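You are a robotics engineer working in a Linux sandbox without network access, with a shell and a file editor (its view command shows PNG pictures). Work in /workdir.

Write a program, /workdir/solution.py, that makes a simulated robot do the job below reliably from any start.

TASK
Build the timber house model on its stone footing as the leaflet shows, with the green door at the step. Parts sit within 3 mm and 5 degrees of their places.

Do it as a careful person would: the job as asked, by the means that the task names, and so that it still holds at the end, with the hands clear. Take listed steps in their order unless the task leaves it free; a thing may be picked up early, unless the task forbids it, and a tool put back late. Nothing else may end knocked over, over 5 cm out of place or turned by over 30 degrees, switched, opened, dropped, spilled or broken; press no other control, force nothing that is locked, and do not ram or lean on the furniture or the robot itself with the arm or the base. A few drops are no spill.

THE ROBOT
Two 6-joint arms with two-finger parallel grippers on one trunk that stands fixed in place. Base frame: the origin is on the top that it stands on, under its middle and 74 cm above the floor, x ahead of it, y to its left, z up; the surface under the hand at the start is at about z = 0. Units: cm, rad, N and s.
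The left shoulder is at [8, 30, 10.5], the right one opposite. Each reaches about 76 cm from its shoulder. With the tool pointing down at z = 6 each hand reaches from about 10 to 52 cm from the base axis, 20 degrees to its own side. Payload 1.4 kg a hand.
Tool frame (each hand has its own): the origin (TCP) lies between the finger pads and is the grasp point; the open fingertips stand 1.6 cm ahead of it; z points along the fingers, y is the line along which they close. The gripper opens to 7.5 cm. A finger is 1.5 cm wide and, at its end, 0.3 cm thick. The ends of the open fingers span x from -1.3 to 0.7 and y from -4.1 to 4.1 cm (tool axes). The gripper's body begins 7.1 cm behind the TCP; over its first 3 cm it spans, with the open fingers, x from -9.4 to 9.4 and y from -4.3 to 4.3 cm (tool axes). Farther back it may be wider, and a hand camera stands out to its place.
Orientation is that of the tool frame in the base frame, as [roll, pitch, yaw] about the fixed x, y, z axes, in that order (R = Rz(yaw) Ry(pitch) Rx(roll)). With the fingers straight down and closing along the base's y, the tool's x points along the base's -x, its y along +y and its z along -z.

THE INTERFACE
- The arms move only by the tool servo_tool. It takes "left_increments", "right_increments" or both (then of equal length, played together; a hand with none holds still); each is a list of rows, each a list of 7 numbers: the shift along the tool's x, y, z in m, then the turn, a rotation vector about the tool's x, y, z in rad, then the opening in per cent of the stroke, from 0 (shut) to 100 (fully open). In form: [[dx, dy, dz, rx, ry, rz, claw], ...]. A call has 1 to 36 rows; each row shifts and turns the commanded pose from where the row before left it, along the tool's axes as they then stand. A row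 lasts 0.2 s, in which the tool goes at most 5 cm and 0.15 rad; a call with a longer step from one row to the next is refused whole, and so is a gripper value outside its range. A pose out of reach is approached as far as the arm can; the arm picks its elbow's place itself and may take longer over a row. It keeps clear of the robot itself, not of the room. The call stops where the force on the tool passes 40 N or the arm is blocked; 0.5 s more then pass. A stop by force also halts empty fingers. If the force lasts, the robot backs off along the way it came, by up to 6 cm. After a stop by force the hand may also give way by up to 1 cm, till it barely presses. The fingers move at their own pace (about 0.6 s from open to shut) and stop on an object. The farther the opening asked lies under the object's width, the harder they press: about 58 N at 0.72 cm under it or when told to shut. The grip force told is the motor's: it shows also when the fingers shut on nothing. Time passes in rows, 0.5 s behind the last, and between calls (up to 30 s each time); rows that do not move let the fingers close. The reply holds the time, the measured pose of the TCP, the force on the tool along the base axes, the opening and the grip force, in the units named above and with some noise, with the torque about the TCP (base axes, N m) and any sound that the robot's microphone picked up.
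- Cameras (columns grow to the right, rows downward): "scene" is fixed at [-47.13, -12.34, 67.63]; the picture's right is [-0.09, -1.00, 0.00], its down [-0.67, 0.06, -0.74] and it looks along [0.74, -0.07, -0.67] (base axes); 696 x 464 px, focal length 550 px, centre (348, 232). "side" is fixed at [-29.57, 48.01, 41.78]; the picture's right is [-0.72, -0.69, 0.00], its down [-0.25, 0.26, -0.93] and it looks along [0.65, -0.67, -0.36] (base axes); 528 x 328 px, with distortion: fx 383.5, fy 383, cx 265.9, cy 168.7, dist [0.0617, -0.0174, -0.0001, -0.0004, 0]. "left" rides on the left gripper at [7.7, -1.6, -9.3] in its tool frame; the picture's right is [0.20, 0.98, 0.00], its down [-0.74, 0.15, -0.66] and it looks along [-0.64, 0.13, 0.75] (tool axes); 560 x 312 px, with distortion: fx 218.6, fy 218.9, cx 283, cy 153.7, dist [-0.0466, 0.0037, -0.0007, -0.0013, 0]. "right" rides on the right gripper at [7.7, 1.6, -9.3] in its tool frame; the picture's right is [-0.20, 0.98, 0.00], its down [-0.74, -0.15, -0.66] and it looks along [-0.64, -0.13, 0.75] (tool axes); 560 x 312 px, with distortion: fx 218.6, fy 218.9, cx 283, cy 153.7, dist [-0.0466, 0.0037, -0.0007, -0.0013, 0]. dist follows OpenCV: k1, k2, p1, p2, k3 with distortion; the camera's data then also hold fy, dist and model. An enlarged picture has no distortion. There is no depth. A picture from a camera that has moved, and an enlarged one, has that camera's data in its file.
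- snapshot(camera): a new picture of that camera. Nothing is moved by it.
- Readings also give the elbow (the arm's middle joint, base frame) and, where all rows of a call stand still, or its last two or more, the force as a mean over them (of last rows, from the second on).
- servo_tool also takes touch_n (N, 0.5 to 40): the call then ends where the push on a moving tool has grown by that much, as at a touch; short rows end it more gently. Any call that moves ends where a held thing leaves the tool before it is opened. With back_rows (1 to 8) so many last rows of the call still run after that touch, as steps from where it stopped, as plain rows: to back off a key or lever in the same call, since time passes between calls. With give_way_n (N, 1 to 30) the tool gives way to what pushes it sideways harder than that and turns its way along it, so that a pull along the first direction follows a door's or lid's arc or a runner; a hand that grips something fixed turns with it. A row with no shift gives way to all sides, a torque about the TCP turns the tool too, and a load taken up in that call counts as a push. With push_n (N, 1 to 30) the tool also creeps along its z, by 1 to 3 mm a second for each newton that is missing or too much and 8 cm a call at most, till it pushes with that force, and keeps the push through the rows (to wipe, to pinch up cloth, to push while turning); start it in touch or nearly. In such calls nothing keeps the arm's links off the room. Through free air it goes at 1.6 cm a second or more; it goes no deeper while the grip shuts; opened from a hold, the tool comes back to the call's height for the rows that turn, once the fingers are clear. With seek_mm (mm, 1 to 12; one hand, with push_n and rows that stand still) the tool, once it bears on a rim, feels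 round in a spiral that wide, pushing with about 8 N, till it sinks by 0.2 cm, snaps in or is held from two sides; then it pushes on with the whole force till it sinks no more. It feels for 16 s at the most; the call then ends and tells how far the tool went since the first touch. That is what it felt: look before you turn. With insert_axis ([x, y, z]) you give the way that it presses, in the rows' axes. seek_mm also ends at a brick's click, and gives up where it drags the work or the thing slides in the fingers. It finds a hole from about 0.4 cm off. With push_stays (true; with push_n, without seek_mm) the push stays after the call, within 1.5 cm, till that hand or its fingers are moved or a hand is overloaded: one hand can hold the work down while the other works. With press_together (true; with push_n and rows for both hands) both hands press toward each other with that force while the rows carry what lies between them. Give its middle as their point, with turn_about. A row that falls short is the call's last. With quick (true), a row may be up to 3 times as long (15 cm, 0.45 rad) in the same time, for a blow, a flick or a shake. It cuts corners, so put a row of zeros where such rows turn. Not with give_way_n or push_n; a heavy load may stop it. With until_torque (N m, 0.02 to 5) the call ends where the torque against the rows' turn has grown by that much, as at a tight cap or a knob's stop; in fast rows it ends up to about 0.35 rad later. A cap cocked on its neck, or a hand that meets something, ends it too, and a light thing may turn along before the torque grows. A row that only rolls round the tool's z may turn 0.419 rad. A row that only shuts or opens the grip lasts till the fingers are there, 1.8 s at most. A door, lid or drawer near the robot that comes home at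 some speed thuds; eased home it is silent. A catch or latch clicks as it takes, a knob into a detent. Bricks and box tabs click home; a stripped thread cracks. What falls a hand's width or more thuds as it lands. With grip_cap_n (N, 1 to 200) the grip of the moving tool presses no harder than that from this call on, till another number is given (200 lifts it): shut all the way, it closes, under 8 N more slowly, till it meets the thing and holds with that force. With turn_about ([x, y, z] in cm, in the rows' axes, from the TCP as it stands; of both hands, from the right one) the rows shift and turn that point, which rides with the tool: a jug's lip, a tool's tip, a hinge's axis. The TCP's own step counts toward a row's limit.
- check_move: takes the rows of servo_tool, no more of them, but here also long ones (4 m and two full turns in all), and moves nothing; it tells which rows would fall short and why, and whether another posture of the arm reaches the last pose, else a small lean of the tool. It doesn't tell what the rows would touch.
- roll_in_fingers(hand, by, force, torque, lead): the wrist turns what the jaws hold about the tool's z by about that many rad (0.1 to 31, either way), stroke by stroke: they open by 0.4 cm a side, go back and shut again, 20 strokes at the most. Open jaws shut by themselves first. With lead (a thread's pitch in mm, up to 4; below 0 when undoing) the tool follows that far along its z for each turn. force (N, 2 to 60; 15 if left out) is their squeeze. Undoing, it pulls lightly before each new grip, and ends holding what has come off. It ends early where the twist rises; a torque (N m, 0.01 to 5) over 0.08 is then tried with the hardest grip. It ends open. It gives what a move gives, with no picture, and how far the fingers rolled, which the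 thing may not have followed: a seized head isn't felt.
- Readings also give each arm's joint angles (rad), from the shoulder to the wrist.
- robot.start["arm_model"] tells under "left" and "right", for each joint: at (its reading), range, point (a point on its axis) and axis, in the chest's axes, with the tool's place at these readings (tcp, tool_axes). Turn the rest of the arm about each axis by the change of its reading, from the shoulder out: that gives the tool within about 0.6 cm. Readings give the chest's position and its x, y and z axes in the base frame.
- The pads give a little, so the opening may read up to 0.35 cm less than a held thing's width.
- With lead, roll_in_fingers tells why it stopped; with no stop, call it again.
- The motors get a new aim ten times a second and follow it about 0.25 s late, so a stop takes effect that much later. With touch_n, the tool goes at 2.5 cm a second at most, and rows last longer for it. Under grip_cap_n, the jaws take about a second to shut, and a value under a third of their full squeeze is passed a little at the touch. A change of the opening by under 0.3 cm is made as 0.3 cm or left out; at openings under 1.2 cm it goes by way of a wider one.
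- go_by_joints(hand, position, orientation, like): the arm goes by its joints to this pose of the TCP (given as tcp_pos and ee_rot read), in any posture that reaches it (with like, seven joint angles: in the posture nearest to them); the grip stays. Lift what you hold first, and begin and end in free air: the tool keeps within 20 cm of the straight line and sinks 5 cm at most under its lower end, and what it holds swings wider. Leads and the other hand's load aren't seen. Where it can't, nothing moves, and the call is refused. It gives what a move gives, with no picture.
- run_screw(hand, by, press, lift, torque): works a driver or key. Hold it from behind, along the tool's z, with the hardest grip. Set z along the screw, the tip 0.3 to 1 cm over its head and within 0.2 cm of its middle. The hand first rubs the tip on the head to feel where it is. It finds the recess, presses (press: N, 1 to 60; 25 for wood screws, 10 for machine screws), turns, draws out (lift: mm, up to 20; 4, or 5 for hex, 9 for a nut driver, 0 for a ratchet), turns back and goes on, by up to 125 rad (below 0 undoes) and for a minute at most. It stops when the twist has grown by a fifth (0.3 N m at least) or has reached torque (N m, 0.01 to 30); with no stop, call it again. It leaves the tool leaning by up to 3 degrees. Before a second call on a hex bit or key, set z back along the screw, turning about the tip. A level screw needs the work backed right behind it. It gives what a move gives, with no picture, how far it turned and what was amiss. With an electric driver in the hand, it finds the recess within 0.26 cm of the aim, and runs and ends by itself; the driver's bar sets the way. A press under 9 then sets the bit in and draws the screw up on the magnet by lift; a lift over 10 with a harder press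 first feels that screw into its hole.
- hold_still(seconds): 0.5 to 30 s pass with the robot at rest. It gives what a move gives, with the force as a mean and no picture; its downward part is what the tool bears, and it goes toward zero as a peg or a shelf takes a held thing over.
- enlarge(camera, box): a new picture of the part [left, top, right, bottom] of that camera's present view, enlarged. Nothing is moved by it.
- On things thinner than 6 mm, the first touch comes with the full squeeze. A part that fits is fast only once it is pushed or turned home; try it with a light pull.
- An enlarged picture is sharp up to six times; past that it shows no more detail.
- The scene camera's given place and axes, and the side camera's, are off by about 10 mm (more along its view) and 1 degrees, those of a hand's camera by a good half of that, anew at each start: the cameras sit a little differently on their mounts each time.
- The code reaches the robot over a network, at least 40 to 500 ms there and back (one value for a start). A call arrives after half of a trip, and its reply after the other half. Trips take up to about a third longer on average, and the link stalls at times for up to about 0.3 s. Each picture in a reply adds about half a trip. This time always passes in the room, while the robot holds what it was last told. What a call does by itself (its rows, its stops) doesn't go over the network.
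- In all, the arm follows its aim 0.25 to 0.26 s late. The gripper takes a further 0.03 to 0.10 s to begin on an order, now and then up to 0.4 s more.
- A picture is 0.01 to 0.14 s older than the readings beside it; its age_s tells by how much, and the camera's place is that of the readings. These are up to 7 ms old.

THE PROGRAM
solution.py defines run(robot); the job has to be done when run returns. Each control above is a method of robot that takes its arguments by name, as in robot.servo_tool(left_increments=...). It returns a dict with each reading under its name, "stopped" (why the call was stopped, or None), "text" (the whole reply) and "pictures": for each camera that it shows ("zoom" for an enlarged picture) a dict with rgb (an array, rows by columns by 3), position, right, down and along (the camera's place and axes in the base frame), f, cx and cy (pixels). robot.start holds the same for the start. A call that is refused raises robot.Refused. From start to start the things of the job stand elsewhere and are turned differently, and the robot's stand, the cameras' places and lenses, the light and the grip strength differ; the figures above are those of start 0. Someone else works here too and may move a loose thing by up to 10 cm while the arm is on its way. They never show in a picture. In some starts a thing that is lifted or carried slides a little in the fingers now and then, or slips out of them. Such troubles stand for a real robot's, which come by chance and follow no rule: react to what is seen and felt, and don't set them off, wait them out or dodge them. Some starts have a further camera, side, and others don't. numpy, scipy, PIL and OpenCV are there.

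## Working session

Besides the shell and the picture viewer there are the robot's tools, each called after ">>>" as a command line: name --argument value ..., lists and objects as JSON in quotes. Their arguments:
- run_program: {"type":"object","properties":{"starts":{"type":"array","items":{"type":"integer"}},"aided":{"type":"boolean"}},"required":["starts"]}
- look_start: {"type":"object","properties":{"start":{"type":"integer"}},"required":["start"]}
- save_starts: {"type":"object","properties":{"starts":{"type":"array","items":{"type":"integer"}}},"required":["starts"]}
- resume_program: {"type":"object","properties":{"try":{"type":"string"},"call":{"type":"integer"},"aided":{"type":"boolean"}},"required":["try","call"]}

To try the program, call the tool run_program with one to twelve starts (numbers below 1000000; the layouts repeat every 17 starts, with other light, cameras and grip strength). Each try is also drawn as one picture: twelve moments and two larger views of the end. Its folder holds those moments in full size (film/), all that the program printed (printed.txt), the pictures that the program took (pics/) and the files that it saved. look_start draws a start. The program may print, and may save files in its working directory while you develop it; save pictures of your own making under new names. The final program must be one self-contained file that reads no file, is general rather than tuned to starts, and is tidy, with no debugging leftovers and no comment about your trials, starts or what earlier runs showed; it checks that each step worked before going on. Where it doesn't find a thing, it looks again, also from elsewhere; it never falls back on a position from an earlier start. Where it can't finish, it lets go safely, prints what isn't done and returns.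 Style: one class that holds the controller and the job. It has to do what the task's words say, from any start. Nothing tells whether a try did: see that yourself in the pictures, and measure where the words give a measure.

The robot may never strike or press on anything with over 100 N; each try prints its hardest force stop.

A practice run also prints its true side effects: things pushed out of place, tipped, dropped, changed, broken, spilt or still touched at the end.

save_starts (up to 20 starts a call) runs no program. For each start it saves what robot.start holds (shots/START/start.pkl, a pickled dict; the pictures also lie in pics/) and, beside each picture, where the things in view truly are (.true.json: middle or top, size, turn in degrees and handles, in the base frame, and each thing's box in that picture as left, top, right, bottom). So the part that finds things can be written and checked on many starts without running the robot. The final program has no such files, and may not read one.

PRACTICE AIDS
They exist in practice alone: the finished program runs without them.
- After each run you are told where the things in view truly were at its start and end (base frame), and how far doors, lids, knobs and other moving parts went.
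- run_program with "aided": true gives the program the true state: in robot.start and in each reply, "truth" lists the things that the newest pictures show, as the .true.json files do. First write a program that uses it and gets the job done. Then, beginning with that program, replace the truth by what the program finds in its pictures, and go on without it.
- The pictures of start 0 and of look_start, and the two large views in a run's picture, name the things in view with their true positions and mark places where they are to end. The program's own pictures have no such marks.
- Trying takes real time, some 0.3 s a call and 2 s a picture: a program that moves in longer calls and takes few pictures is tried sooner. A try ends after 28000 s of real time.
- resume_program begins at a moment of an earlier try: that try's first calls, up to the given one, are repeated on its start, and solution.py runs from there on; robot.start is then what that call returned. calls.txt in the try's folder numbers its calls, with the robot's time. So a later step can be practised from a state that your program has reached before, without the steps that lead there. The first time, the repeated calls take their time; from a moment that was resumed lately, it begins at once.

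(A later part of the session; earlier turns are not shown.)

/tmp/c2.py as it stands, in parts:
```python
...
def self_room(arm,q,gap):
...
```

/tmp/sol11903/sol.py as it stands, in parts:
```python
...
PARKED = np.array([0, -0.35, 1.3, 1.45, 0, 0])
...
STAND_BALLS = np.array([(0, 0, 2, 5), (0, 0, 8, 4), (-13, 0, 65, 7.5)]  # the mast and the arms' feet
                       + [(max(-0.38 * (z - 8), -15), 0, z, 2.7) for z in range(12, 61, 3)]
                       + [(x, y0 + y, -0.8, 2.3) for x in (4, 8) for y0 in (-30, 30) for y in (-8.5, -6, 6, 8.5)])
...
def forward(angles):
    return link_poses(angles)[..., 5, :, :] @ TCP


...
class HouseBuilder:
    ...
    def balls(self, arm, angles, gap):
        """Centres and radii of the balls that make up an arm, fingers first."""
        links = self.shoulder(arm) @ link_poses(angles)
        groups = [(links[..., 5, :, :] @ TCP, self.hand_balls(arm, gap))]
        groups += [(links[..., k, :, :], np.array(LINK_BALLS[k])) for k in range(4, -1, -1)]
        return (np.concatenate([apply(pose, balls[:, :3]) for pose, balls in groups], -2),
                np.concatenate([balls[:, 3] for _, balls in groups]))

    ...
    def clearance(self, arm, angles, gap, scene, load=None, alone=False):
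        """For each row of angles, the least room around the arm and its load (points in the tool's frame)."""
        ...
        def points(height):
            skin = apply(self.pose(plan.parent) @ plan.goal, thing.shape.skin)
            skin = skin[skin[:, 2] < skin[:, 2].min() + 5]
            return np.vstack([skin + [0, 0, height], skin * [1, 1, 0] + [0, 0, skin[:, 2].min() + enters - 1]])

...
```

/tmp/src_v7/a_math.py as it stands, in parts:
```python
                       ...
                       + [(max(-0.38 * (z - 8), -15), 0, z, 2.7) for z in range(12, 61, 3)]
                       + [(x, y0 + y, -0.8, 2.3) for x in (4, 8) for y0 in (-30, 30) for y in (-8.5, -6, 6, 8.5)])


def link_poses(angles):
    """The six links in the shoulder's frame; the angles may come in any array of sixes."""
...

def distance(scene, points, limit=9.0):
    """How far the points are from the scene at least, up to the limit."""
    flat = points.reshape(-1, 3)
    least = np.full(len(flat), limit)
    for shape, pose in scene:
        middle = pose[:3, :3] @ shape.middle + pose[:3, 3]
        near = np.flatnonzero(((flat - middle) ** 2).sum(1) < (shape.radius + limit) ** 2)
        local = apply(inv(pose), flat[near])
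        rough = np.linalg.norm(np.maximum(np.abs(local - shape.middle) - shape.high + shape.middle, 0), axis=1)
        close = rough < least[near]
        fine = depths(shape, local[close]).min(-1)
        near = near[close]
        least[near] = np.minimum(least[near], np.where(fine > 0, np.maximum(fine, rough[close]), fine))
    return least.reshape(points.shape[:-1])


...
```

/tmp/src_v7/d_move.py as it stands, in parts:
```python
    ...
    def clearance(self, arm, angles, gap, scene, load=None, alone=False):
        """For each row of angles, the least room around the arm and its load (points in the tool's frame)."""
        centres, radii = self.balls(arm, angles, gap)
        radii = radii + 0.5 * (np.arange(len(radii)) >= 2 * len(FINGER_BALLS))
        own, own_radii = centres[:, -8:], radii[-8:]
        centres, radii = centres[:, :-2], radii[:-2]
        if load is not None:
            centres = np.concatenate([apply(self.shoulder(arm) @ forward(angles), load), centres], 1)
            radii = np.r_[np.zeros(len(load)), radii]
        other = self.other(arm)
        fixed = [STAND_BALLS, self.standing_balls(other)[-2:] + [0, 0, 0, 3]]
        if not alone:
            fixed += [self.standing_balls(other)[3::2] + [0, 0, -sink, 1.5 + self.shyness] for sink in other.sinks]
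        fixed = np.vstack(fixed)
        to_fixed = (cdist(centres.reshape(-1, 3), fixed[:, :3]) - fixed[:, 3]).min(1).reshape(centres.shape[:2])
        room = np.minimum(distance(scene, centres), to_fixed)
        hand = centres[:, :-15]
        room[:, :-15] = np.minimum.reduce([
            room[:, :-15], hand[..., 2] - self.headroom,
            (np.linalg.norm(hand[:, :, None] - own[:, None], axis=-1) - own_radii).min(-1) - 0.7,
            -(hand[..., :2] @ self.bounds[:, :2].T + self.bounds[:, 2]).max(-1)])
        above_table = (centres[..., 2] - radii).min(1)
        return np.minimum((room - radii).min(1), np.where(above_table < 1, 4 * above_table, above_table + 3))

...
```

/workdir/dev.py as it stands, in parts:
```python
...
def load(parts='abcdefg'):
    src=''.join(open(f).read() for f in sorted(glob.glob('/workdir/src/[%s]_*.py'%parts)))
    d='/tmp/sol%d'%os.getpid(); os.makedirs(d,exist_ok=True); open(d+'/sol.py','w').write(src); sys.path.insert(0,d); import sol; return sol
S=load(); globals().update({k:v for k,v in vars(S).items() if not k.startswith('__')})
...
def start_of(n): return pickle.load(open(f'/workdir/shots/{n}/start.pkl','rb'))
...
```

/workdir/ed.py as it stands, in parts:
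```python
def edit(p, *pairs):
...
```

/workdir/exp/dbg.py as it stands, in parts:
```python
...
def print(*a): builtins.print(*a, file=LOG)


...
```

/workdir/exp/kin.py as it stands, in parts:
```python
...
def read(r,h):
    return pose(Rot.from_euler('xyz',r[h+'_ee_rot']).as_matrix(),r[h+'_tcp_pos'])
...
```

```bash
cd /workdir; cat src/e_find.py
```

```text
    # ------------------------------------------------------------ looking

    def enlarge(self, camera, area):
        reply = self.robot.enlarge(camera=camera.name, box=[int(round(side)) for side in area])
        return self.make_view(camera, reply["pictures"]["zoom"])

    def overview(self, camera):
        return self.enlarge(camera, (0, 0, *camera.lens["rgb"].shape[1::-1]))

    def close_ups(self, points, cameras, border=1.0):
        """Enlarged views of the points, from those of the cameras that have some of them in sight."""
        views = []
        for camera in cameras:
            view = self.make_view(camera, camera.lens)
            seen = apply(inv(self.viewpoint(camera)[0]), points)
            seen = seen[in_sight(view, seen, 8)]
            if len(seen) < 3:
                continue
            size, bulge = np.array(view.rgb.shape[1::-1]), camera.lens.get("dist", [0])[0]
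            pixels = project(view, seen) - view.centre
            pixels = view.centre + pixels * (1 + bulge * (pixels ** 2).sum(1, keepdims=True) / view.focal ** 2)
            share = ((np.ptp(pixels, axis=0) + 2 * border * view.focal / seen[:, 2].mean()) / size).max()
            half = size / 2 * np.clip(share, 1 / 5.5, 1)
            middle = np.clip((pixels.min(0) + pixels.max(0)) / 2, half, size - half)
            views.append(self.enlarge(camera, (*(middle - half), *(middle + half))))
        return views

    def outline(self, thing):
        return apply(self.pose(thing), thing.shape.skin)

    def face(self, arm, points, others=(), without=(), elevation=50):
        """Move the arm to where its camera sees the points from near, and not as the other eyes do."""
        middle = points.mean(0)

        def worth(eyes):
            ways = unit(eyes - middle)
            value = np.exp(-((np.arcsin(ways[:, 2]) / DEG - elevation) / 35) ** 2)
            value *= np.minimum((14 + np.ptp(points, axis=0).max() / 2) / np.linalg.norm(eyes - middle, axis=1), 1)
            for eye in others:
                value *= 1.03 - (ways @ unit(eye - middle)).clip(0) ** 3
            return value[:, None]

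        self.go_to_see(arm, points[::1 + len(points) // 40], worth, without)

    def eye(self, camera, stance=None):
        return self.viewpoint(camera, stance)[0][:3, 3]

    def go_to_see(self, arm, points, worth, without=()):
        """Move the arm, if it can, to where its camera sees the most of the points.

        worth(eyes) tells what a sight of each point from each of these places of the camera is worth.
        """
        angles = self.postures(arm, 4000)
        eyes = self.shoulder(arm) @ forward(angles) @ arm.mount @ from_twist(arm.errors[-6:])
        view = self.make_view(arm, arm.lens, self.standing_balls(arm)[:-15])
        seen = in_sight(view, apply(inv(eyes), points), 25) * worth(eyes[:, :3, 3])
        effort = np.abs(angles - arm.stance.read) @ LEVERS / 600
        best = np.argsort(-seen.sum(1) * (1 - effort))[:400]
        best = best[self.room_to_move(arm, angles[best]) > MARGIN + 1][:40]
        balls = np.vstack([STAND_BALLS, self.standing_balls(self.other(arm))])
        scene = self.scene(without)
        for k in best:
            eye = shift(*-eyes[k, :3, 3])
            rays, centres = apply(eye, points), apply(eye, balls[:, :3])
            shares = np.clip(rays @ centres.T / (rays ** 2).sum(1, keepdims=True), 0, 0.97)
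            seen[k] *= (np.linalg.norm(shares[..., None] * rays[:, None] - centres, axis=2) > balls[:, 3]).all(1)
            seen[k] *= cast([(shape, eye @ pose) for shape, pose in scene], rays).depth > 0.97
        for k in sorted(best, key=lambda k: -seen[k].sum() * (1 - effort[k]))[:4]:
            if seen[k].any() and self.try_travel(arm, angles[k]):
                break

    def scan(self, arm, views, points, count):
        """Add views from above that show the points where the views so far show them least."""
        def worth(eyes):
            offsets = eyes[:, None] - points
            alike = np.einsum("npk,vpk->nvp", unit(offsets), ways).clip(0) ** 4
            sharp = np.minimum(40 / np.linalg.norm(offsets, axis=2), 1) ** 2
            return sharp * unit(offsets)[..., 2] / (1 + 2 * (alike * seen).sum(1)) ** 2

        for _ in range(count):
            places = np.array([self.viewpoint(view.camera, view.stance)[0] for view in views])
            ways = unit(places[:, None, :3, 3] - points)
            seen = np.array([in_sight(view, apply(inv(place), points)) * (1 if view.camera is arm else 0.4)
                             for view, place in zip(views, places)])
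            self.go_to_see(arm, points, worth)
            views.append(self.keep(self.overview(arm)))
        self.travel(arm, PARKED)
        return views[-count:]

    # ------------------------------------------------------------ finding the parts

    def candidates(self, group, views, rests, count, near=(25, 0), reach=65, without=()):
        """The likeliest (score, pose) of a group of (shape, pose) by its paints, within a circle on the table."""
        shape = group[0][0]
        cell = max(0.4, shape.radius / 18)
        xs, ys = (middle + np.arange(-reach, reach, cell) for middle in near)
        ground = np.stack(np.meshgrid(xs, ys), -1)
        eyes = [self.viewpoint(view.camera, view.stance)[0] for view in views]
        evidence, found = {}, []

        def layer(height, paint):
            if paint not in evidence:
                evidence[paint] = [paint_evidence(view, paint, self.scene(without, eye))
                                   for view, eye in zip(views, eyes)]
            cells, total = np.insert(ground, 2, height, axis=2).astype(np.float32), np.float32([0.05, 0.7])
            for view, eye, picture in zip(views, eyes, evidence[paint]):
                points = cv2.transform(cells, inv(eye)[:3])
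                seen = cv2.remap(picture, project(view, points).astype(np.float32), None, cv2.INTER_LINEAR)
                total = total + seen * in_sight(view, points)[..., None]
            return total[..., 0] / total[..., 1]

        bare = cv2.medianBlur(np.uint8(layer(0, GREY) > 0.25), 5)
        on_table = distance_transform_edt(distance_transform_edt(1 - bare) * cell < 10) * cell > 11.5
        for rest in rests:
            cuts = level_cuts([(member, rest @ pose) for member, pose in group], cell)
            layers = [(layer(height, paint), kernel) for height, paint, kernel in cuts]
            best, best_yaw = np.full(ground.shape[:2], -1.0), np.zeros(ground.shape[:2])
            for yaw in np.linspace(0, 2 * np.pi, 4 * int(3 + min(shape.radius, 9)), endpoint=False):
                spin = cv2.getRotationMatrix2D((len(layers[0][1]) // 2,) * 2, -yaw / DEG, 1)
                score = sum(cv2.filter2D(cut, -1, cv2.warpAffine(kernel, spin, kernel.shape)) for cut, kernel in layers)
                best_yaw[score > best] = yaw
                best = np.maximum(best, score)
            best *= np.maximum(on_table, 0.4 if len(views) > 1 else 1) * (np.linalg.norm(ground - near, axis=2) < reach)
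            rows, columns = np.nonzero((best == maximum_filter(best, 9)) & (best > 0.06))
            found += [(best[r, c], shift(xs[c], ys[r]) @ turn(2, best_yaw[r, c]) @ rest) for r, c in zip(rows, columns)]
        return sorted(found, key=lambda candidate: -candidate[0])[:count]

    def tumbled(self, thing, views, near, reach):
        """The likeliest poses of a thing by its paints, however it lies or leans on others with one axis level.

        They are bred from random ones, each given as x, y, z, yaw, tilt and the axis that is level.
        """
        points, normals, paints = surface_samples(thing.shape, 160, self.random)
        points, corners = points - thing.shape.middle, thing.shape.skin - thing.shape.middle
        eyes = [self.viewpoint(view.camera, view.stance)[0] for view in views]
        maps = [unexplained(view, self.scene([thing], eye), set(paints)) for view, eye in zip(views, eyes)]
        size, above = int(4 * (reach + 12)), shift(near[0], near[1], 900)
        cells = np.insert(np.indices((size, size)).reshape(2, -1).T / 2 - size / 4, 2, -900, axis=1)
        heights = 900 - cast(self.scene([thing], above), cells / 900).depth.reshape(size, size)
        heights = maximum_filter(heights.clip(0), 2)

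        def poses_of(genes):
            x, y, z, yaw, tilt, axis = genes.T
            return shift(x, y, z) @ turn(2, yaw) @ turn(0, tilt) @ LEVEL_AXES[axis.astype(int)]

        def gaps(poses):
            places = apply(poses, corners)
            i, j = np.moveaxis((2 * (places[..., :2] - near) + size / 2 + 0.5).clip(0, size - 1).astype(int), -1, 0)
            return np.maximum((places[..., 2] - heights[i, j]).min(1), 0) + np.minimum(places[..., 2].min(1), 0)

        def settled(genes, share):
            some = self.random.random(len(genes)) < share
            genes[some, 4] = np.round(genes[some, 4] / (np.pi / 2)) * np.pi / 2
            genes[:, :2] = genes[:, :2].clip(near - reach, near + reach)
            gap = gaps(poses_of(genes))
            genes[:, 2] -= gap - gap.clip(0, 0.3)
            return genes

        def scores(genes, count, penalty):
            poses, total = poses_of(genes), 0
            for view, eye, (depth, shares) in zip(views, eyes, maps):
                seen = (inv(eye) @ poses).astype(np.float32)
                places = apply(seen, points[:count].astype(np.float32))
                facing = -(unit(seen[:, None, :3, 3]) @ seen[:, :3, :3])[:, 0] @ normals[:count].T
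                pixels = project(view, places) / 2 + 0.5
                column, row = np.moveaxis(pixels.clip(0, np.array(depth.shape[::-1]) - 1).astype(int), -1, 0)
                shows = (np.abs(pixels[..., 0] - column) + np.abs(pixels[..., 1] - row) < 2) & (places[..., 2] > 2)
                shows &= places[..., 2] < depth[row, column] + 0.3
                total += (np.nan_to_num(shares[paints[:count], row, column] - penalty) * shows * facing.clip(0)).sum(1)
            return total * (1 + 0.05 * (np.abs(np.sin(2 * genes[:, 4])) < 1e-6))

        genes = self.random.random((20000, 6)) * [2 * reach, 2 * reach, 1, 2 * np.pi, 2 * np.pi, 3]
        genes[:, :2] += near - reach
        genes[:, 2] = 25 * genes[:, 2] ** 2
        genes = settled(genes, 0.4)
        genes = genes[np.argsort(-scores(genes, 40, 0.05))[:240]]
        for progress in np.linspace(0, 1, 20):
            brood = genes.repeat(25, 0)
            brood += self.random.normal(size=brood.shape) * [1.5, 1.5, 1.5, 0.5, 0.5, 0] * 0.08 ** progress
            brood = settled(brood, 0.2)
            brood[::25] = genes
            worth = scores(brood, int(40 + 120 * progress), 0.1 + 0.3 * progress).reshape(-1, 25)
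            genes = brood[25 * np.arange(len(genes)) + worth.argmax(1)]
            genes = genes[np.argsort(-worth.max(1))[:max(int(0.87 * len(genes)), 30)]]
        distinct = []
        for pose in poses_of(genes) @ shift(*-thing.shape.middle):
            skin = apply(pose, thing.shape.skin)
            if all(cdist(skin, apply(other, thing.shape.points)).min(1).mean() > 0.3 for other in distinct):
                distinct.append(pose)
        return distinct[:6]

    def anchor(self, thing, view, seen):
        """Take in that a view shows the thing roughly at this pose (camera frame)."""
        corners = box(*np.column_stack([thing.shape.low, thing.shape.high]).ravel())[1::2] * [0.7, 0.7, 1]
        expected = apply(inv(self.viewpoint(view.camera, view.stance)[0]) @ self.pose(thing), corners)
        miss = (project(view, apply(seen, corners)) - project(view, expected)).ravel()
        slopes = self.pixel_slopes(view, expected.repeat(2, 0), np.tile(np.eye(2), (4, 1)),
                                   np.full(8, [t is thing for t in self.things].index(True)))
        spread = slopes @ self.cov @ slopes.T + np.diag((0.9 * view.focal / expected[:, 2].repeat(2)) ** 2)
        if miss @ np.linalg.solve(spread, miss) > 35:
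            return False
        gain = self.cov @ slopes.T @ inv(spread)
        self.correct(gain @ miss)
        self.cov -= gain @ spread @ gain.T
        return True

    def checked_fit(self, views, things=None, least=0.5):
        """A fit that is undone unless enough of the expected edges are then seen."""
        before = self.belief()
        self.fit(views, things)
        things = things or self.things
        shown = sum(t.shown for t in things)
        if shown > 2 and sum(t.shown * t.match for t in things) > least * shown:
            return True
        self.restore(before)
        return False

    def family(self, thing):
        return [thing] + [t for t in self.things if t.parent is thing]

    def try_out(self, thing, guesses, views, spread=ON_TABLE, parent=None):
        """Take that one of the guesses at a thing, (kind, pose), which the views bear out best.

        Returns (support, pose) for each guess, the best first, or nothing where none holds.
        """
        before, outcomes = self.belief(), []
        for kind, pose in guesses:
            thing.kind, thing.shape = kind, SHAPES[kind]
            self.attach(thing, parent, pose, spread)
            self.fit(views, self.family(thing))
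            outcomes.append((sum(t.shown * (t.match - 0.45) for t in self.family(thing)), thing.local, self.belief()))
            self.restore(before)
        outcomes.sort(key=lambda outcome: -outcome[0])
        self.last = outcomes and (round(float(outcomes[0][0]), 1), [(round(float(f['shown']), 1), round(float(f['match']), 2)) for t, f in outcomes[0][2][2] if t is thing])  # DEBUG
        if not outcomes or outcomes[0][0] < 1:
            return []
        self.restore(outcomes[0][2])
        return [outcome[:2] for outcome in outcomes]

    def seek(self, thing, views, near, reach, rivals=()):
        """Look for a thing on the table by its paints, check the likeliest places by its edges, give the support."""
        kind, middle = thing.kind, [*thing.shape.middle, 1]
        spread = ON_TABLE * [*[max(1, thing.shape.radius / 8)] * 2, 1, 1, 1, 1]
        group = [(member.shape, inv(self.pose(thing)) @ self.pose(member)) for member in self.family(thing)]
        rests = [np.eye(4)] + ([] if self.expect_upright and kind != "post" else fallen_rests(kind))
        found = self.candidates(group, views, rests, 8, near, reach, self.family(thing))
        print(thing.kind, [(round(float(s),2), p[:2,3].round(1).tolist()) for s,p in found])  # DEBUG
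        if kind == "leaflet":  # white walls mislead; a leaflet is apt to stand near the work and face it
            found += [(0, self.pose(self.things[0]) @ turn(2, bearing * DEG) @ shift(y=away))
                      for bearing in sorted(range(-90, 91, 10), key=abs) for away in (21, 26)]
        before, best, most = self.belief(), None, 0
        while found:
            here = [np.linalg.norm((pose - found[0][1]) @ middle) < 3.5 for _, pose in found]
            guesses = [(name, turned) for (_, pose), close in zip(found, here) if close
                       for name in (kind, *rivals) for turned in lookalikes(kind, pose)]
            found = [candidate for candidate, close in zip(found, here) if not close]
            support = self.try_hard(thing, guesses, views, spread)
            if support > most:
                most, best = support, self.belief()
                if support >= SURE and (kind in PARTS or thing.match > 0.85):
                    break
            self.restore(before)
        self.restore(best or before)
        thing.support = most  # DEBUG
        return most

    def try_hard(self, thing, guesses, views, spread):
        """Try out the guesses, and more round the best where only some of its edges have caught."""
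        before = self.belief()
        outcomes = self.try_out(thing, guesses, views, spread)
        print('      ', guesses[0][1][:3, 3].round(1), self.last)  # DEBUG
        if outcomes and thing.match < 0.8:
            kind, pose = thing.kind, thing.local
            nudges = np.vstack([np.zeros(6), 2 * spread * self.random.normal(size=(8, 6))])
            self.restore(before)
            outcomes = self.try_out(thing, [(kind, nudged(pose, nudge)) for nudge in nudges], views, spread)
            print('         ', self.last)  # DEBUG
        return outcomes[0][0] if outcomes else 0

    def seek_anyhow(self, thing, views, near, reach):
        """Look for a thing on the table, and for a part that has been handled also leaning or lying on others."""
        before, support = self.belief(), self.seek(thing, views, near, reach)
        if not self.surveyed or thing.kind not in PARTS or (support > SURE and thing.match > 0.85):
            return support
        on_table, poses = self.belief(), [thing.local] * bool(support)
        self.restore(before)
        poses += self.tumbled(thing, views, near, reach)
        guesses = [(thing.kind, pose) for rough in poses for pose in flipped(thing.kind, rough)]
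        askew = self.try_hard(thing, guesses, views, ASKEW)
        if askew:
            leaning, flat = self.belief(), laid_flat(thing.shape, thing.local)
            propped = distance(self.scene([thing]), self.outline(thing)).min() < 1
            self.restore(before)
            level = self.try_hard(thing, [(thing.kind, flat)], views, ON_TABLE)
            if level > support:
                support, on_table = level, self.belief()
            if askew > ((1.15 if propped else 1.6) * support + 2) * bool(support):
                self.restore(leaning)
                return askew
        self.restore(on_table)
        return support

    def read_grooves(self, post, views):
        """Gather which faces of a post are dark along their middle. Turns it to suit, and tells if it had to."""
        grid = np.array([[(1, y, z) for y in (-0.8, -0.6, -0.2, 0, 0.2, 0.6, 0.8)] for z in np.arange(1, 7.5, 0.7)])
        signs = post.grooves.copy()
        for view, quarter in itertools.product(views, range(4)):
            eye = self.viewpoint(view.camera, view.stance)[0]
            face = inv(eye) @ self.pose(post) @ turn(2, quarter * np.pi / 2)
            facing, points = unit(inv(face)[:2, 3] - [1, 0])[0], apply(face, grid)
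            points = points[in_sight(view, points).all(1)]
            if facing < 0.45 or len(points) < 3 or facing * view.focal < 7 * points[0, 0, 2]:
                continue
            hidden = cast(self.scene([post], eye), points.reshape(-1, 3)).depth.reshape(-1, 7) < 1
            pixels = project(view, points[~hidden.any(1)]).astype(np.float32)
            if len(pixels) > 2:
                light = np.log(cv2.remap(cv2.blur(view.rgb, (2, 2)), pixels, None, cv2.INTER_LINEAR).sum(2) + 25.0)
                darker = np.minimum(light[:, :2].max(1), light[:, 5:].max(1)) - light[:, 2:5].min(1)
                vote = facing * np.clip((np.median(darker) - 0.25) / 0.15, -1, 1)
                signs[quarter % 2] += vote if quarter < 2 else -vote
                self.note_groove(post, view, quarter, facing, np.median(darker), len(pixels))  # DEBUG
        quarters = [[0, 3], [1, 2]][int(signs[0] < -0.3)][int(signs[1] < -0.3)]
        post.local = post.local @ turn(2, quarters * np.pi / 2)
        post.grooves = np.clip(signs @ turn(2, quarters * np.pi / 2)[:2, :2], -3, 3)
        return quarters > 0

    def study(self, thing):
        """Look at a thing closely from several sides, till it is plain where it is and which way round."""
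        views, needed, thing.sure = [], 2, False
        for _ in range(6):
            pose = self.pose(thing)
            arm = min(self.arms, key=lambda arm: np.linalg.norm((arm.shoulder - pose)[:2, 3]) + 99 * bool(arm.held)
                      + 6 * sum(view.camera is arm for view in views))
            self.make_way(arm, self.angles(arm))
            self.face(arm, self.outline(thing), [self.eye(view.camera, view.stance) for view in views], [thing], 55)
            self.checked_fit([self.overview(arm)], [other for other in self.things if other.sure])
            views += [self.keep(view) for view in self.close_ups(self.outline(thing), [arm], 3.5)]
            if len(views) < needed:
                continue
            poses = [thing.local] if thing.parent else flipped(thing.kind, thing.local)
            if thing.kind == "post" and pose[2, 2] > 0.9 and not thing.parent:
                poses = thing.local @ turn(2, np.arange(12) * np.pi / 6)
            outcomes = self.try_out(thing, [(thing.kind, guess) for guess in poses], views, thing.spread, thing.parent)
            print('   study', thing.kind, len(views), outcomes and round(outcomes[0][0], 1), round(thing.match, 2))  # DEBUG
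            thing.sure = bool(outcomes) and thing.match > 0.55 and outcomes[0][0] > 3.5
            if thing.sure and thing.kind == "post":
                thing.grooves = np.zeros(2)
                if self.read_grooves(thing, views):
                    self.try_out(thing, [("post", thing.local)], views, thing.spread, thing.parent)
                print('      grooves', thing.grooves)  # DEBUG
                if thing.grooves.min() < 0.6 and len(views) < 4:
                    continue
            if not thing.sure and self.seek_anyhow(thing, views, pose[:2, 3], 11):
                needed = min(len(views) + 2, 6)
            elif thing.sure or len(views) > 2:
                break
        self.discard(views)
        return thing.sure

    def find_again(self, thing, reaches):
        """Search ever wider round the place where a thing was last known to be."""
        last = apply(self.pose(thing), thing.shape.middle[None])[0]
        views = [self.overview(camera) for camera in self.fixed]
        for reach in reaches:
            self.attach(thing, None, NOWHERE, ON_TABLE)
            ground = np.array([(x, y, 1) for x in np.linspace(-1, 1, 9) for y in np.linspace(-1, 1, 9)])
            ground = ground * [reach, reach, 1] + [*last[:2], 0]
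            for arm in self.arms:
                if not arm.held:
                    self.make_way(arm, self.angles(arm))
                    for view in self.scan(arm, views, ground, 2 + reach // 25):
                        self.checked_fit([view])
            if self.seek_anyhow(thing, self.trusted(views), last[:2], reach + 3) and self.study(thing):
                break
        self.discard(views)
        return thing.sure

    def review(self):
        """Make sure of the things that have not shown as expected; with a part in hand, only of the house."""
        for thing in self.family(self.things[0]) if self.held() else self.things:
            if thing.sure:
                continue
            print('REVIEW', thing.kind, self.pose(thing)[:3, 3].round(1))  # DEBUG
            former, fallen = (thing.parent, thing.local, thing.spread), thing.spread is FALLING
            tops = [self.outline(member)[:, 2].max() for member in self.family(thing) if thing.kind not in PARTS]
            self.headroom = max([LOOSE_HEIGHT, *tops])
            try:
                for arm in self.arms:
                    self.withdraw(arm)
                reaches = (12, 16, 28, 60) if fallen or self.troubles > 2 else (12, 16)
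                if fallen or not self.study(thing):
                    self.find_again(thing, reaches)
            finally:
                self.headroom = -np.inf
                if not thing.sure:
                    self.attach(thing, *former)
            print('   ->', thing.sure, self.pose(thing)[:3, 3].round(1), self.pose(thing)[2, :3].round(2))  # DEBUG
            if fallen and not thing.sure:
                raise RuntimeError(f"the {thing.kind} is not found")
            if thing.spread is ASKEW:
                self.settle(thing)
            thing.sure = True
            self.mark_bounds()
            if fallen:  # it may have knocked others
                self.see([self.overview(arm) for arm in self.arms])

    def settle(self, thing):
        """A part that has come to rest on the footing or the rack goes with that. It is the first to be taken."""
        thing.stray = True
        for base in self.things[:1] + self.of_kind("rack"):
            local = inv(self.pose(base)) @ self.pose(thing)
            if (np.abs(local[:2] @ [*thing.shape.middle, 1]) < base.shape.high[:2]).all():
                self.attach(thing, base, local, SET_DOWN)

    def footing_sightings(self, views):
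        """(score, view, pose in the camera's frame) for each view that shows the footing, the best first."""
        group = [(SHAPES["footing"], np.eye(4))]
        return sorted(((score, view, inv(self.viewpoint(view.camera, view.stance)[0]) @ pose) for view in views
                       for score, pose in self.candidates(group, [view], [np.eye(4)], 1, without=self.things)
                       if score > 0.22),
                      key=lambda sighting: -sighting[0])

    def register(self, views):
        """Bring the cameras into line with each other by the footing."""
        sightings = self.footing_sightings(views)
        if sightings and not self.things:
            _, view, seen = sightings[0]
            self.add_thing("footing", self.viewpoint(view.camera, view.stance)[0] @ seen, ON_TABLE * [8, 8, 1, 1, 1, 2])
        agreeing = [view for _, view, seen in sightings if self.anchor(self.things[0], view, seen)]
        fits = [self.checked_fit([view], self.things[:1]) for view in agreeing]
        print([round(float(s[0]),2) for s in sightings], [v.camera.name for v in agreeing], fits)  # DEBUG
        return sum(fits)

    def trusted(self, views):
        """The views whose camera's place is well known."""
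        known = self.locate(next(thing for thing in self.things if thing.sure))[1]
        places = [self.viewpoint(view.camera, view.stance) for view in views]
        return [view for view, (eye, slopes) in zip(views, places)
                if self.vagueness(slopes - known, (eye @ [0, -10, 35, 1])[:3]).max() < 0.6]

    def of_kind(self, kind):
        return [thing for thing in self.things if thing.kind == kind]

    def missing(self):
        return [kind for kind, number in STOCK.items() for _ in range(number - len(self.of_kind(kind)))]

    def find_new(self, kind, views):
        rivals = {"plate", "ridge beam"} & set(self.missing()) - {kind} if kind in ("plate", "ridge beam") else ()
        thing = self.add_thing(kind)
        support = self.seek(thing, views, self.pose(self.things[0])[:2, 3], self.spread, rivals)
        if support >= (1 if kind in PARTS else SURE):
            thing.sure = kind != "post" and support >= SURE
            return thing
        self.remove(thing)
        return None

    def find_walls(self, views):
        if not self.of_kind("rack"):
            rack = self.find_new("full rack", views)
            if not rack:
                return
            rack.kind, rack.shape = "rack", SHAPES["rack"]
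        rack = self.of_kind("rack")[0]
        for slot in SLOTS:
            kinds = sorted({kind for kind in self.missing() if kind.endswith("wall")})
            if kinds and not any(abs(wall.local[1, 3] - slot) < 1 for wall in self.family(rack)[1:]):
                wall = self.add_thing(kinds[0])
                if not self.try_out(wall, [(kind, shift(0, slot, 0.6)) for kind in kinds], views, IN_SLOT, rack):
                    self.remove(wall)

    def find_missing(self, views):
        for kind in STOCK:
            if kind.endswith("wall"):
                if kind in self.missing():
                    self.find_walls(self.trusted(views))
            else:
                while kind in self.missing() and self.find_new(kind, self.trusted(views)):
                    pass

    def survey(self):
        """Look over the table from above until every part is found."""
        self.things, self.headroom = [], 26.5
        self.restore(self.unlearned)
        self.mark_bounds()
        views = [self.overview(camera) for camera in self.fixed]
        ground = np.array([(x, y, 2.0) for x in range(-12, 70, 7) for y in range(-56, 57, 7)])
        middle = ground[np.linalg.norm(ground - [33, 0, 2], axis=1) < 25]
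        for _ in range(4):
            for arm in self.arms:
                self.scan(arm, views, middle, 2)
            if len(self.footing_sightings(views)) > 1 and self.register(views):
                break
        else:
            raise RuntimeError("the footing is not found")
        corners = apply(self.pose(self.things[0]), block(11, 9, 2.1, 2.1)[::2])
        for arm in self.arms:
            self.register(self.scan(arm, views, corners, 2))
        ground = ground[np.linalg.norm(ground - corners.mean(0), axis=1) < 48]
        for self.spread, self.expect_upright in ((49, True), (49, True), (53, False), (58, False)):
            above = shift(-6, 0, -45)
            ground = ground[cast(self.scene(seen_from=inv(above)), apply(above, ground)).depth > 0.9]
            for arm in self.arms:
                for view in self.scan(arm, views, ground, 4):
                    self.checked_fit([view])
            self.find_missing(views)
            self.mark_bounds()
            if self.of_kind("leaflet"):
                self.headroom = LOOSE_HEIGHT
                for thing in [thing for thing in self.things if not thing.sure]:
                    if not self.study(thing):
                        self.remove(thing)
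            if not self.missing():
                break
        else:
            raise RuntimeError("not found: " + ", ".join(self.missing()))
        for view in views:
            if view.stance is None:
                self.checked_fit([view])
        self.discard(views)
        self.mark_bounds()
        self.headroom, self.expect_upright, self.surveyed = -np.inf, False, True
```

```bash
cd /workdir; ./mk; cat > /tmp/c4.py <<'E'
from dev import *
import collections
D=pickle.load(open('/tmp/c1.pkl','rb'))
b=HouseBuilder(Record(Refused=KeyError,start=start_of(1))); b.bounds=b.bounds-[0,0,100]
for a in b.arms:
    a.errors=a.errors*0; a.aim=PARKED; a.stance=Record(read=PARKED,torque=np.zeros(6),gap=0,lag=np.zeros(6))
ref=[];acc=[]
for name,aims,claw,k,why,short in D:
    arm=b.cameras[name]; gap=claw*.075
    if 0<k<36 and 'body' in why:
        q=aims[k]; q0=aims[k-1]; step=np.linalg.norm((forward(q)-forward(q0))[:3,3]); q=q+(q0-q)*min(short/max(step,1e-3),1)*0.5
        ref.append((arm,q,gap))
    if k>1: acc.append((arm,aims[k-1],gap))
def room(L): return np.array([b.clearance(a,q[None],g,[],alone=True)[0] for a,q,g in L])
base=S.STAND_BALLS.copy()
r0,a0=room(ref),room(acc)
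print(len(ref),len(acc),'base: missed',(r0>0.05).sum(),'false',(a0<0.05).sum())
for extra in ([(6,5.5,2.5,4.5)],[(6,5.5,2.5,4.5),(6,2.5,7,4.5)],[(6,6,2,4.5),(6,3,7,4.2)],[(4,6.5,2.5,3.5),(8,6.5,2.5,3.5),(6,3,7,4.2)],[(4,7,2,3.5),(7.5,7,2,3.5),(4,4.5,6,3.2),(7.5,4.5,6,3.2),(6,1,11,4.2)],[(6,6,2.5,5),(6,2.5,7,5)]):
    E=np.array([(x,y0+s*y,z,r) for x,y,z,r in extra for y0 in (-30,30) for s in (-1,1)])
    S.STAND_BALLS=np.vstack([base,E]); r,a=room(ref),room(acc)
    print(extra,'missed',(r>0.05).sum(),(r>0.5).sum(),(r>1).sum(),'false',(a<0.05).sum(), ((a<-0.5)&(a0>0)).sum(), ((a<-1)&(a0>0)).sum())
E
./py /tmp/c4.py; cat dev.py
```

```text
611 1500 base: missed 89 false 609
[(6, 5.5, 2.5, 4.5)] missed 71 40 22 false 624 4 0
[(6, 5.5, 2.5, 4.5), (6, 2.5, 7, 4.5)] missed 0 0 0 false 1480 423 111
[(6, 6, 2, 4.5), (6, 3, 7, 4.2)] missed 33 0 0 false 1185 290 55
[(4, 6.5, 2.5, 3.5), (8, 6.5, 2.5, 3.5), (6, 3, 7, 4.2)] missed 32 0 0 false 1190 299 56
[(4, 7, 2, 3.5), (7.5, 7, 2, 3.5), (4, 4.5, 6, 3.2), (7.5, 4.5, 6, 3.2), (6, 1, 11, 4.2)] missed 0 0 0 false 1500 903 903
[(6, 6, 2.5, 5), (6, 2.5, 7, 5)] missed 0 0 0 false 1500 879 425
"""development helpers (not part of the solution)"""
import sys,pickle,json,time,glob,os
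sys.path.insert(0,'/workdir'); from mont import mont
def load(parts='abcdefg'):
    src=''.join(open(f).read() for f in sorted(glob.glob('/workdir/src/[%s]_*.py'%parts)))
    d='/tmp/sol%d'%os.getpid(); os.makedirs(d,exist_ok=True); open(d+'/sol.py','w').write(src); sys.path.insert(0,d); import sol; return sol
S=load(); globals().update({k:v for k,v in vars(S).items() if not k.startswith('__')})
np.set_printoptions(precision=2,suppress=True,linewidth=170)
NAMES={'stone footing':'footing','corner post':'post','wall plate':'plate','house leaflet':'leaflet'}
def truth_world(things):
    W=[]
    for t in things:
        k=NAMES.get(t['name'],t['name'])
        if k not in SHAPES: continue
        if k=='post' and t['centre'][2]<2: continue
        W.append((k,shift(*t['centre'][:2],0.6*k.endswith('wall'))@turn(2,t['yaw']*DEG)))
    w=[T for k,T in W if k.endswith('wall')]
    if len(w)==4: W.append(('rack',shift(*np.mean([T[:2,3] for T in w],0))@frame(w[0][:3,:3].T)))
    return W
def layout(n): return truth_world(json.load(open(f'/workdir/shots/{n%17}/pics/000_scene.true.json'))['things'])
def draw(b,view,sc=2,mask=False):
    im=cv2.resize(view.rgb[...,::-1].copy(),None,fx=sc,fy=sc,interpolation=cv2.INTER_CUBIC)
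    if mask:
        cs,_=cv2.findContours((view.robot_depth<900).astype(np.uint8),cv2.RETR_LIST,cv2.CHAIN_APPROX_NONE); cv2.polylines(im,[(c*sc).astype(np.int32) for c in cs],True,(255,128,0),1)
    if not b.things: return im
    P=b.viewpoint(view.camera,view.stance)[0]; e=edge_points(view,b.scene(seen_from=P),range(len(b.things)),1)
    if len(e.points)<2: return im
    lk,pl,_=edge_profiles(view,e,1); s=(lk*np.exp(-.5*(pl/1.1)**2)).max(1)
    for u,g in zip(e.pixels,s): cv2.circle(im,tuple(((u+.5)*sc*8-4).astype(int)),8,(0,255,0) if g>.35 else (0,255,255) if g>.12 else (255,0,255),-1,cv2.LINE_AA,3)
    return im
def old_log(run,tags=None):
    L=pickle.load(open(f'/workdir/runs/{run}/log.pkl','rb')); n=int(run.split('start')[1])
    st=pickle.load(open(f'/workdir/shots/{n}/start.pkl' if os.path.exists(f'/workdir/shots/{n}') else f'/workdir/shots/{n%17}/start.pkl','rb'))
    b=HouseBuilder(Record(start=st)); V=[]
    for e in L:
        if e['cam'] not in('left','right') or (tags and not tags(e)): continue
        for a in b.arms: a.aim=inverse(inv(a.shoulder)@e['cmd'][a.name])
        b.take_readings(e['read']); V.append(b.make_view(b.cameras[e['cam']],e['pic'])); V[-1].tag=e['cam'][0]+e['tag']
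    return b,V,n
def start_of(n): return pickle.load(open(f'/workdir/shots/{n}/start.pkl','rb'))
def new_log(run,tags=None):
    L=pickle.load(open(f'/workdir/runs/{run}/log.pkl','rb')); n=int(run.split('start')[1])
    b=HouseBuilder(Record(Refused=KeyError,start=pickle.load(open(f'/workdir/runs/{run}/start.pkl','rb')) if os.path.exists(f'/workdir/runs/{run}/start.pkl') else start_of(n))); V=[]
    for e in L:
        if tags and not tags(e): continue
        for a,s in zip(b.arms,e['stances']): a.stance=Record(**s)
        V.append(b.make_view(b.cameras[e['cam']],dict(rgb=e['rgb'],f=e['focal'],cx=e['centre'][0]+.5,cy=e['centre'][1]+.5))); V[-1].tag=e['cam'][0]+e['tag']
    return b,V,n
SYM={'post':90,'chimney':90,'footing':360,'leaflet':360}
def report(b,n):
    W=layout(n); F=[T for k,T in W if k=='footing'][0]; G=F@inv(b.pose(b.things[0])); out=[]
    for t in b.things:
        c=[T for k,T in W if k==t.kind]
        P=G@b.pose(t)
        if not c: out.append('%s@%s'%(t.kind,P[:2,3].round(0))); continue
        T=min(c,key=lambda T:np.linalg.norm(T[:3,3]-P[:3,3])); s=SYM.get(t.kind,180)
        d=inv(T)@P; yaw=(np.arctan2(d[1,0],d[0,0])/DEG+s/2)%s-s/2
        e=np.linalg.norm(d[:2,3]); out.append('%s %.1f/%.0f%s'%(t.kind[:6],e,yaw,' BAD' if e>.8 or abs(yaw)>12 else ''))
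    miss=[k for k in STOCK if len(b.of_kind(k))<STOCK[k]]
    print(n,'|'.join(out),'MISSING' if miss else '',miss,'gauge',to_twist(G)[[0,1,5]])
```

```bash
cd /workdir; cp -r src /tmp/src_v8; cat > /tmp/e1.py <<'E'
import sys; sys.path.insert(0,'/workdir')
from ed import edit
edit('/workdir/src/a_math.py',
("""                       + [(x, y0 + y, -0.8, 2.3) for x in (4, 8) for y0 in (-30, 30) for y in (-8.5, -6, 6, 8.5)])
""","""                       + [(x, y0 + y, -0.8, 2.3) for x in (4, 8) for y0 in (-30, 30) for y in (-8.5, -6, 6, 8.5)])
KEEP_OUT = np.array([(6, y0 + side * y, z, 4.5) for y0 in (-30, 30) for side in (-1, 1)  # the robot lets no hand
                     for y, z in ((5.5, 2.5), (2.5, 7))])                                # nearer to the arms' feet
"""))
edit('/workdir/src/d_move.py',
("""        to_fixed = (cdist(centres.reshape(-1, 3), fixed[:, :3]) - fixed[:, 3]).min(1).reshape(centres.shape[:2])
        room = np.minimum(distance(scene, centres), to_fixed)
        hand = centres[:, :-15]
        room[:, :-15] = np.minimum.reduce([
            room[:, :-15], hand[..., 2] - self.headroom,
""","""        room = np.minimum(distance(scene, centres), ball_distance(np.vstack(fixed), centres))
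        hand = centres[:, :-15]
        room[:, :-15] = np.minimum.reduce([
            room[:, :-15], hand[..., 2] - self.headroom, ball_distance(KEEP_OUT, hand),
"""),
("        fixed = np.vstack(fixed)\n",""))
edit('/workdir/src/a_math.py',
("""def distance(scene, points, limit=9.0):""","""def ball_distance(balls, points):
    return (cdist(points.reshape(-1, 3), balls[:, :3]) - balls[:, 3]).min(1).reshape(points.shape[:-1])


def distance(scene, points, limit=9.0):"""))
E
python3 /tmp/e1.py; cat > /tmp/c4b.py <<'E'
exec(open('/tmp/c4.py').read().split('base=S.STAND')[0])
S.KEEP_OUT=np.array([[0,0,-100,1.]])
r0,a0=room(ref),room(acc)
print(len(ref),len(acc),'base: missed',(r0>0.05).sum(),'false',(a0<0.05).sum())
for extra in ([(6,5.5,2.5,4.5)],[(6,5.5,2.5,4.5),(6,2.5,7,4.5)],[(6,6,2,4.5),(6,3,7,4.2)],[(4,6.5,2.5,3.5),(8,6.5,2.5,3.5),(6,3,7,4.2)],[(4,7,2,3.5),(7.5,7,2,3.5),(4,4.5,6,3.2),(7.5,4.5,6,3.2),(6,1,11,4.2)],[(6,6,2.5,5),(6,2.5,7,5)]):
    E=np.array([(x,y0+s*y,z,r) for x,y,z,r in extra for y0 in (-30,30) for s in (-1,1)])
    S.KEEP_OUT=E; r,a=room(ref),room(acc)
    print(extra,'missed',(r>0.05).sum(),(r>0.5).sum(),(r>1).sum(),'false',(a<0.05).sum(), ((a<-0.5)&(a0>0)).sum(), ((a<-1)&(a0>0)).sum())
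S.KEEP_OUT=np.array([(x,y0+s*y,z,r) for x,y,z,r in [(6,5.5,2.5,4.5),(6,2.5,7,4.5)] for y0 in (-30,30) for s in (-1,1)])
r=room(ref)
sys.path.insert(0,'/tmp'); import c2
for (a,q,g),v in zip(ref,r):
    if v>0.5: print(round(v,1),c2.self_room(c2.b.cameras[a.name],q,g)[:2])
E
./py /tmp/c4b.py
```

```text
611 1500 base: missed 89 false 609
[(6, 5.5, 2.5, 4.5)] missed 71 40 22 false 624 4 0
[(6, 5.5, 2.5, 4.5), (6, 2.5, 7, 4.5)] missed 71 40 22 false 625 4 0
[(6, 6, 2, 4.5), (6, 3, 7, 4.2)] missed 69 38 22 false 626 4 2
[(4, 6.5, 2.5, 3.5), (8, 6.5, 2.5, 3.5), (6, 3, 7, 4.2)] missed 65 29 16 false 632 13 3
[(4, 7, 2, 3.5), (7.5, 7, 2, 3.5), (4, 4.5, 6, 3.2), (7.5, 4.5, 6, 3.2), (6, 1, 11, 4.2)] missed 63 33 15 false 636 19 6
[(6, 6, 2.5, 5), (6, 2.5, 7, 5)] missed 52 15 1 false 654 26 9
0.8 [(np.float64(3.4), 'feet', np.str_('finger'), array([ 10.1, -39.1,   4.8])), (np.float64(4.8), 'ownbase', np.str_('finger'), array([ 10.1, -38.1,   5.4]))]
1.1 [(np.float64(3.9), 'feet', np.str_('finger'), array([  2.2, -39.6,   5.4])), (np.float64(5.1), 'ownbase', np.str_('finger'), array([  3. , -39.3,   5.9]))]
0.7 [(np.float64(2.4), 'ownbase', np.str_('hand'), array([ -0.3, -23.5,  13.8])), (np.float64(3.1), 'ownupper', np.str_('hand'), array([ -0.3, -23.5,  13.8]))]
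0.6 [(np.float64(1.4), 'feet', np.str_('finger'), array([  4.6, -19.1,   2.5])), (np.float64(3.4), 'ownbase', np.str_('hand'), array([  0.4, -20.9,   9.3]))]
1.1 [(np.float64(1.8), 'oarm', np.str_('hand'), array([  5.8, -22.8,  18.5])), (np.float64(3.3), 'mast', np.str_('fore'), array([ 0.8, -1.6, 32.7]))]
1.4 [(np.float64(4.1), 'mast', np.str_('fore'), array([ 2.9, -5.5, 28. ])), (np.float64(4.4), 'feet', np.str_('finger'), array([  4.6, -17.6,   5. ]))]
0.9 [(np.float64(2.2), 'feet', np.str_('finger'), array([12. , 19.7,  3.2])), (np.float64(2.8), 'ownbase', np.str_('hand'), array([10.5, 21.3,  7.8]))]
0.8 [(np.float64(2.9), 'mast', np.str_('wrist'), array([ 2.7,  7.5, 18.4])), (np.float64(3.5), 'ownupper', np.str_('hand'), array([ 7. , 19.8, 15. ]))]
1.4 [(np.float64(3.1), 'feet', np.str_('finger'), array([ 3.9, 42.1,  3.6])), (np.float64(3.5), 'ownbase', np.str_('finger'), array([ 4.8, 40.2, 11.3]))]
0.8 [(np.float64(1.3), 'mast', np.str_('fore'), array([ 1.1,  4.1, 25.9])), (np.float64(4.1), 'feet', np.str_('finger'), array([ 4. , 20. ,  5.7]))]
1.0 [(np.float64(3.0), 'ownupper', np.str_('lens'), array([ 4.2, 20.5, 20.3])), (np.float64(4.4), 'feet', np.str_('finger'), array([ 7.4, 19.6,  5.9]))]
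0.9 [(np.float64(1.8), 'oarm', np.str_('finger'), array([ 4.2, 23.2, 15.9])), (np.float64(2.2), 'mast', np.str_('lens'), array([ 1.2,  6.6, 12.9]))]
1.1 [(np.float64(1.7), 'feet', np.str_('finger'), array([  9.1, -19. ,   2.5])), (np.float64(6.2), 'ownupper', np.str_('hand'), array([ 14.5, -18.2,  10.4]))]
0.7 [(np.float64(2.0), 'feet', np.str_('finger'), array([  3.6, -41. ,   3. ])), (np.float64(4.5), 'ownupper', np.str_('hand'), array([ -1.8, -39.4,  14.7]))]
1.7 [(np.float64(4.8), 'feet', np.str_('finger'), array([ 5.6, 18.5,  5.8])), (np.float64(6.9), 'obase', np.str_('finger'), array([ 5.8, 19. ,  5.9]))]
0.6 [(np.float64(2.5), 'feet', np.str_('finger'), array([  2. , -39.3,   3.8])), (np.float64(5.1), 'ownbase', np.str_('finger'), array([  1.8, -38.3,   4.4]))]
1.1 [(np.float64(2.5), 'oarm', np.str_('finger'), array([ 3.1, 22.6, 17.2])), (np.float64(3.2), 'mast', np.str_('fore'), array([ 0.8,  3.7, 30.8]))]
0.9 [(np.float64(2.6), 'ownbase', np.str_('hand'), array([  4. , -38.9,  14.3])), (np.float64(3.2), 'feet', np.str_('finger'), array([  2.7, -39.7,   4.7]))]
1.4 [(np.float64(3.7), 'mast', np.str_('fore'), array([ 1.1,  4.2, 31. ])), (np.float64(4.5), 'feet', np.str_('finger'), array([ 5.6, 19.3,  5.8]))]
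0.6 [(np.float64(0.6), 'mast', np.str_('finger'), array([4.2, 2.8, 5.1])), (np.float64(9.3), 'feet', np.str_('upper'), array([  7.4, -25.3,  14.6]))]
2.0 [(np.float64(2.5), 'mast', np.str_('wrist'), array([ 1.8,  7.1, 20.7])), (np.float64(4.5), 'feet', np.str_('finger'), array([ 6.3, 17.3,  4.6]))]
1.6 [(np.float64(4.2), 'feet', np.str_('finger'), array([ 10.1, -19.7,   5.4])), (np.float64(4.8), 'ownupper', np.str_('lens'), array([  3.9, -17.4,  18.6]))]
1.5 [(np.float64(2.8), 'mast', np.str_('wrist'), array([ 1.6,  7.8, 20.1])), (np.float64(4.0), 'feet', np.str_('finger'), array([ 5.2, 18.8,  5.1]))]
0.7 [(np.float64(3.6), 'feet', np.str_('finger'), array([ 9.9, 38.3,  5.1])), (np.float64(4.0), 'ownbase', np.str_('finger'), array([ 9.2, 39.5,  8. ]))]
0.5 [(np.float64(2.2), 'ownupper', np.str_('lens'), array([ 2.9, 42.8, 18.7])), (np.float64(3.3), 'feet', np.str_('finger'), array([ 3. , 42.4,  3.5]))]
1.8 [(np.float64(4.3), 'ownbase', np.str_('hand'), array([ 6.2, 19.7, 15.3])), (np.float64(4.4), 'ownupper', np.str_('hand'), array([ 6.2, 19.7, 15.3]))]
0.7 [(np.float64(1.6), 'oarm', np.str_('hand'), array([ 2.6, 23.6, 17. ])), (np.float64(2.5), 'mast', np.str_('lens'), array([-0.9,  7.6, 12. ]))]
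0.5 [(np.float64(3.8), 'feet', np.str_('finger'), array([10.2, 22.4,  5.1])), (np.float64(4.0), 'obase', np.str_('finger'), array([ 9.8, 22.8,  5.9]))]
1.4 [(np.float64(3.1), 'ownbase', np.str_('hand'), array([  3.8, -38.9,  14.9])), (np.float64(3.3), 'ownupper', np.str_('hand'), array([  3.8, -38.9,  14.9]))]
1.4 [(np.float64(3.5), 'feet', np.str_('finger'), array([ 4.5, 42. ,  4.2])), (np.float64(6.9), 'ownbase', np.str_('finger'), array([ 5.2, 41.2,  4.8]))]
0.6 [(np.float64(2.2), 'oarm', np.str_('wrist'), array([ 3.6, 19.8, 22.3])), (np.float64(3.6), 'feet', np.str_('finger'), array([10.8, 20.3,  4.6]))]
1.1 [(np.float64(3.1), 'ownbase', np.str_('finger'), array([ 8.7, 39. , 11.3])), (np.float64(3.5), 'feet', np.str_('finger'), array([10.2, 39.2,  4.8]))]
1.7 [(np.float64(2.3), 'mast', np.str_('lens'), array([6.8, 4.9, 7.3])), (np.float64(4.0), 'feet', np.str_('finger'), array([ 4.3, 18.6,  5.1]))]
1.2 [(np.float64(2.8), 'feet', np.str_('finger'), array([ 10.7, -20.7,   3.7])), (np.float64(3.2), 'ownupper', np.str_('hand'), array([  4.1, -19.5,  14.1]))]
1.4 [(np.float64(4.1), 'feet', np.str_('finger'), array([ 8.8, 40.7,  5.5])), (np.float64(4.2), 'ownbase', np.str_('hand'), array([10.5, 39.2, 15.4]))]
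0.9 [(np.float64(2.5), 'mast', np.str_('wrist'), array([-0.8, -9.2, 14. ])), (np.float64(2.8), 'ownbase', np.str_('hand'), array([  3.5, -20.4,   8.4]))]
1.6 [(np.float64(4.0), 'feet', np.str_('finger'), array([  4. , -41.5,   5.1])), (np.float64(5.5), 'ownupper', np.str_('hand'), array([  2.1, -41.7,  14.3]))]
1.3 [(np.float64(3.8), 'ownbase', np.str_('hand'), array([  9.7, -39.9,  13.8])), (np.float64(3.9), 'ownupper', np.str_('hand'), array([  9.7, -39.9,  13.8]))]
1.6 [(np.float64(3.9), 'feet', np.str_('finger'), array([ 8.6, 18.9,  5.2])), (np.float64(4.0), 'ownbase', np.str_('hand'), array([ 5.1, 19.3, 14.1]))]
1.0 [(np.float64(3.5), 'ownbase', np.str_('finger'), array([ 10.4, -22.3,   7.6])), (np.float64(4.1), 'ownupper', np.str_('hand'), array([ 15.9, -22.7,  13.5]))]
```

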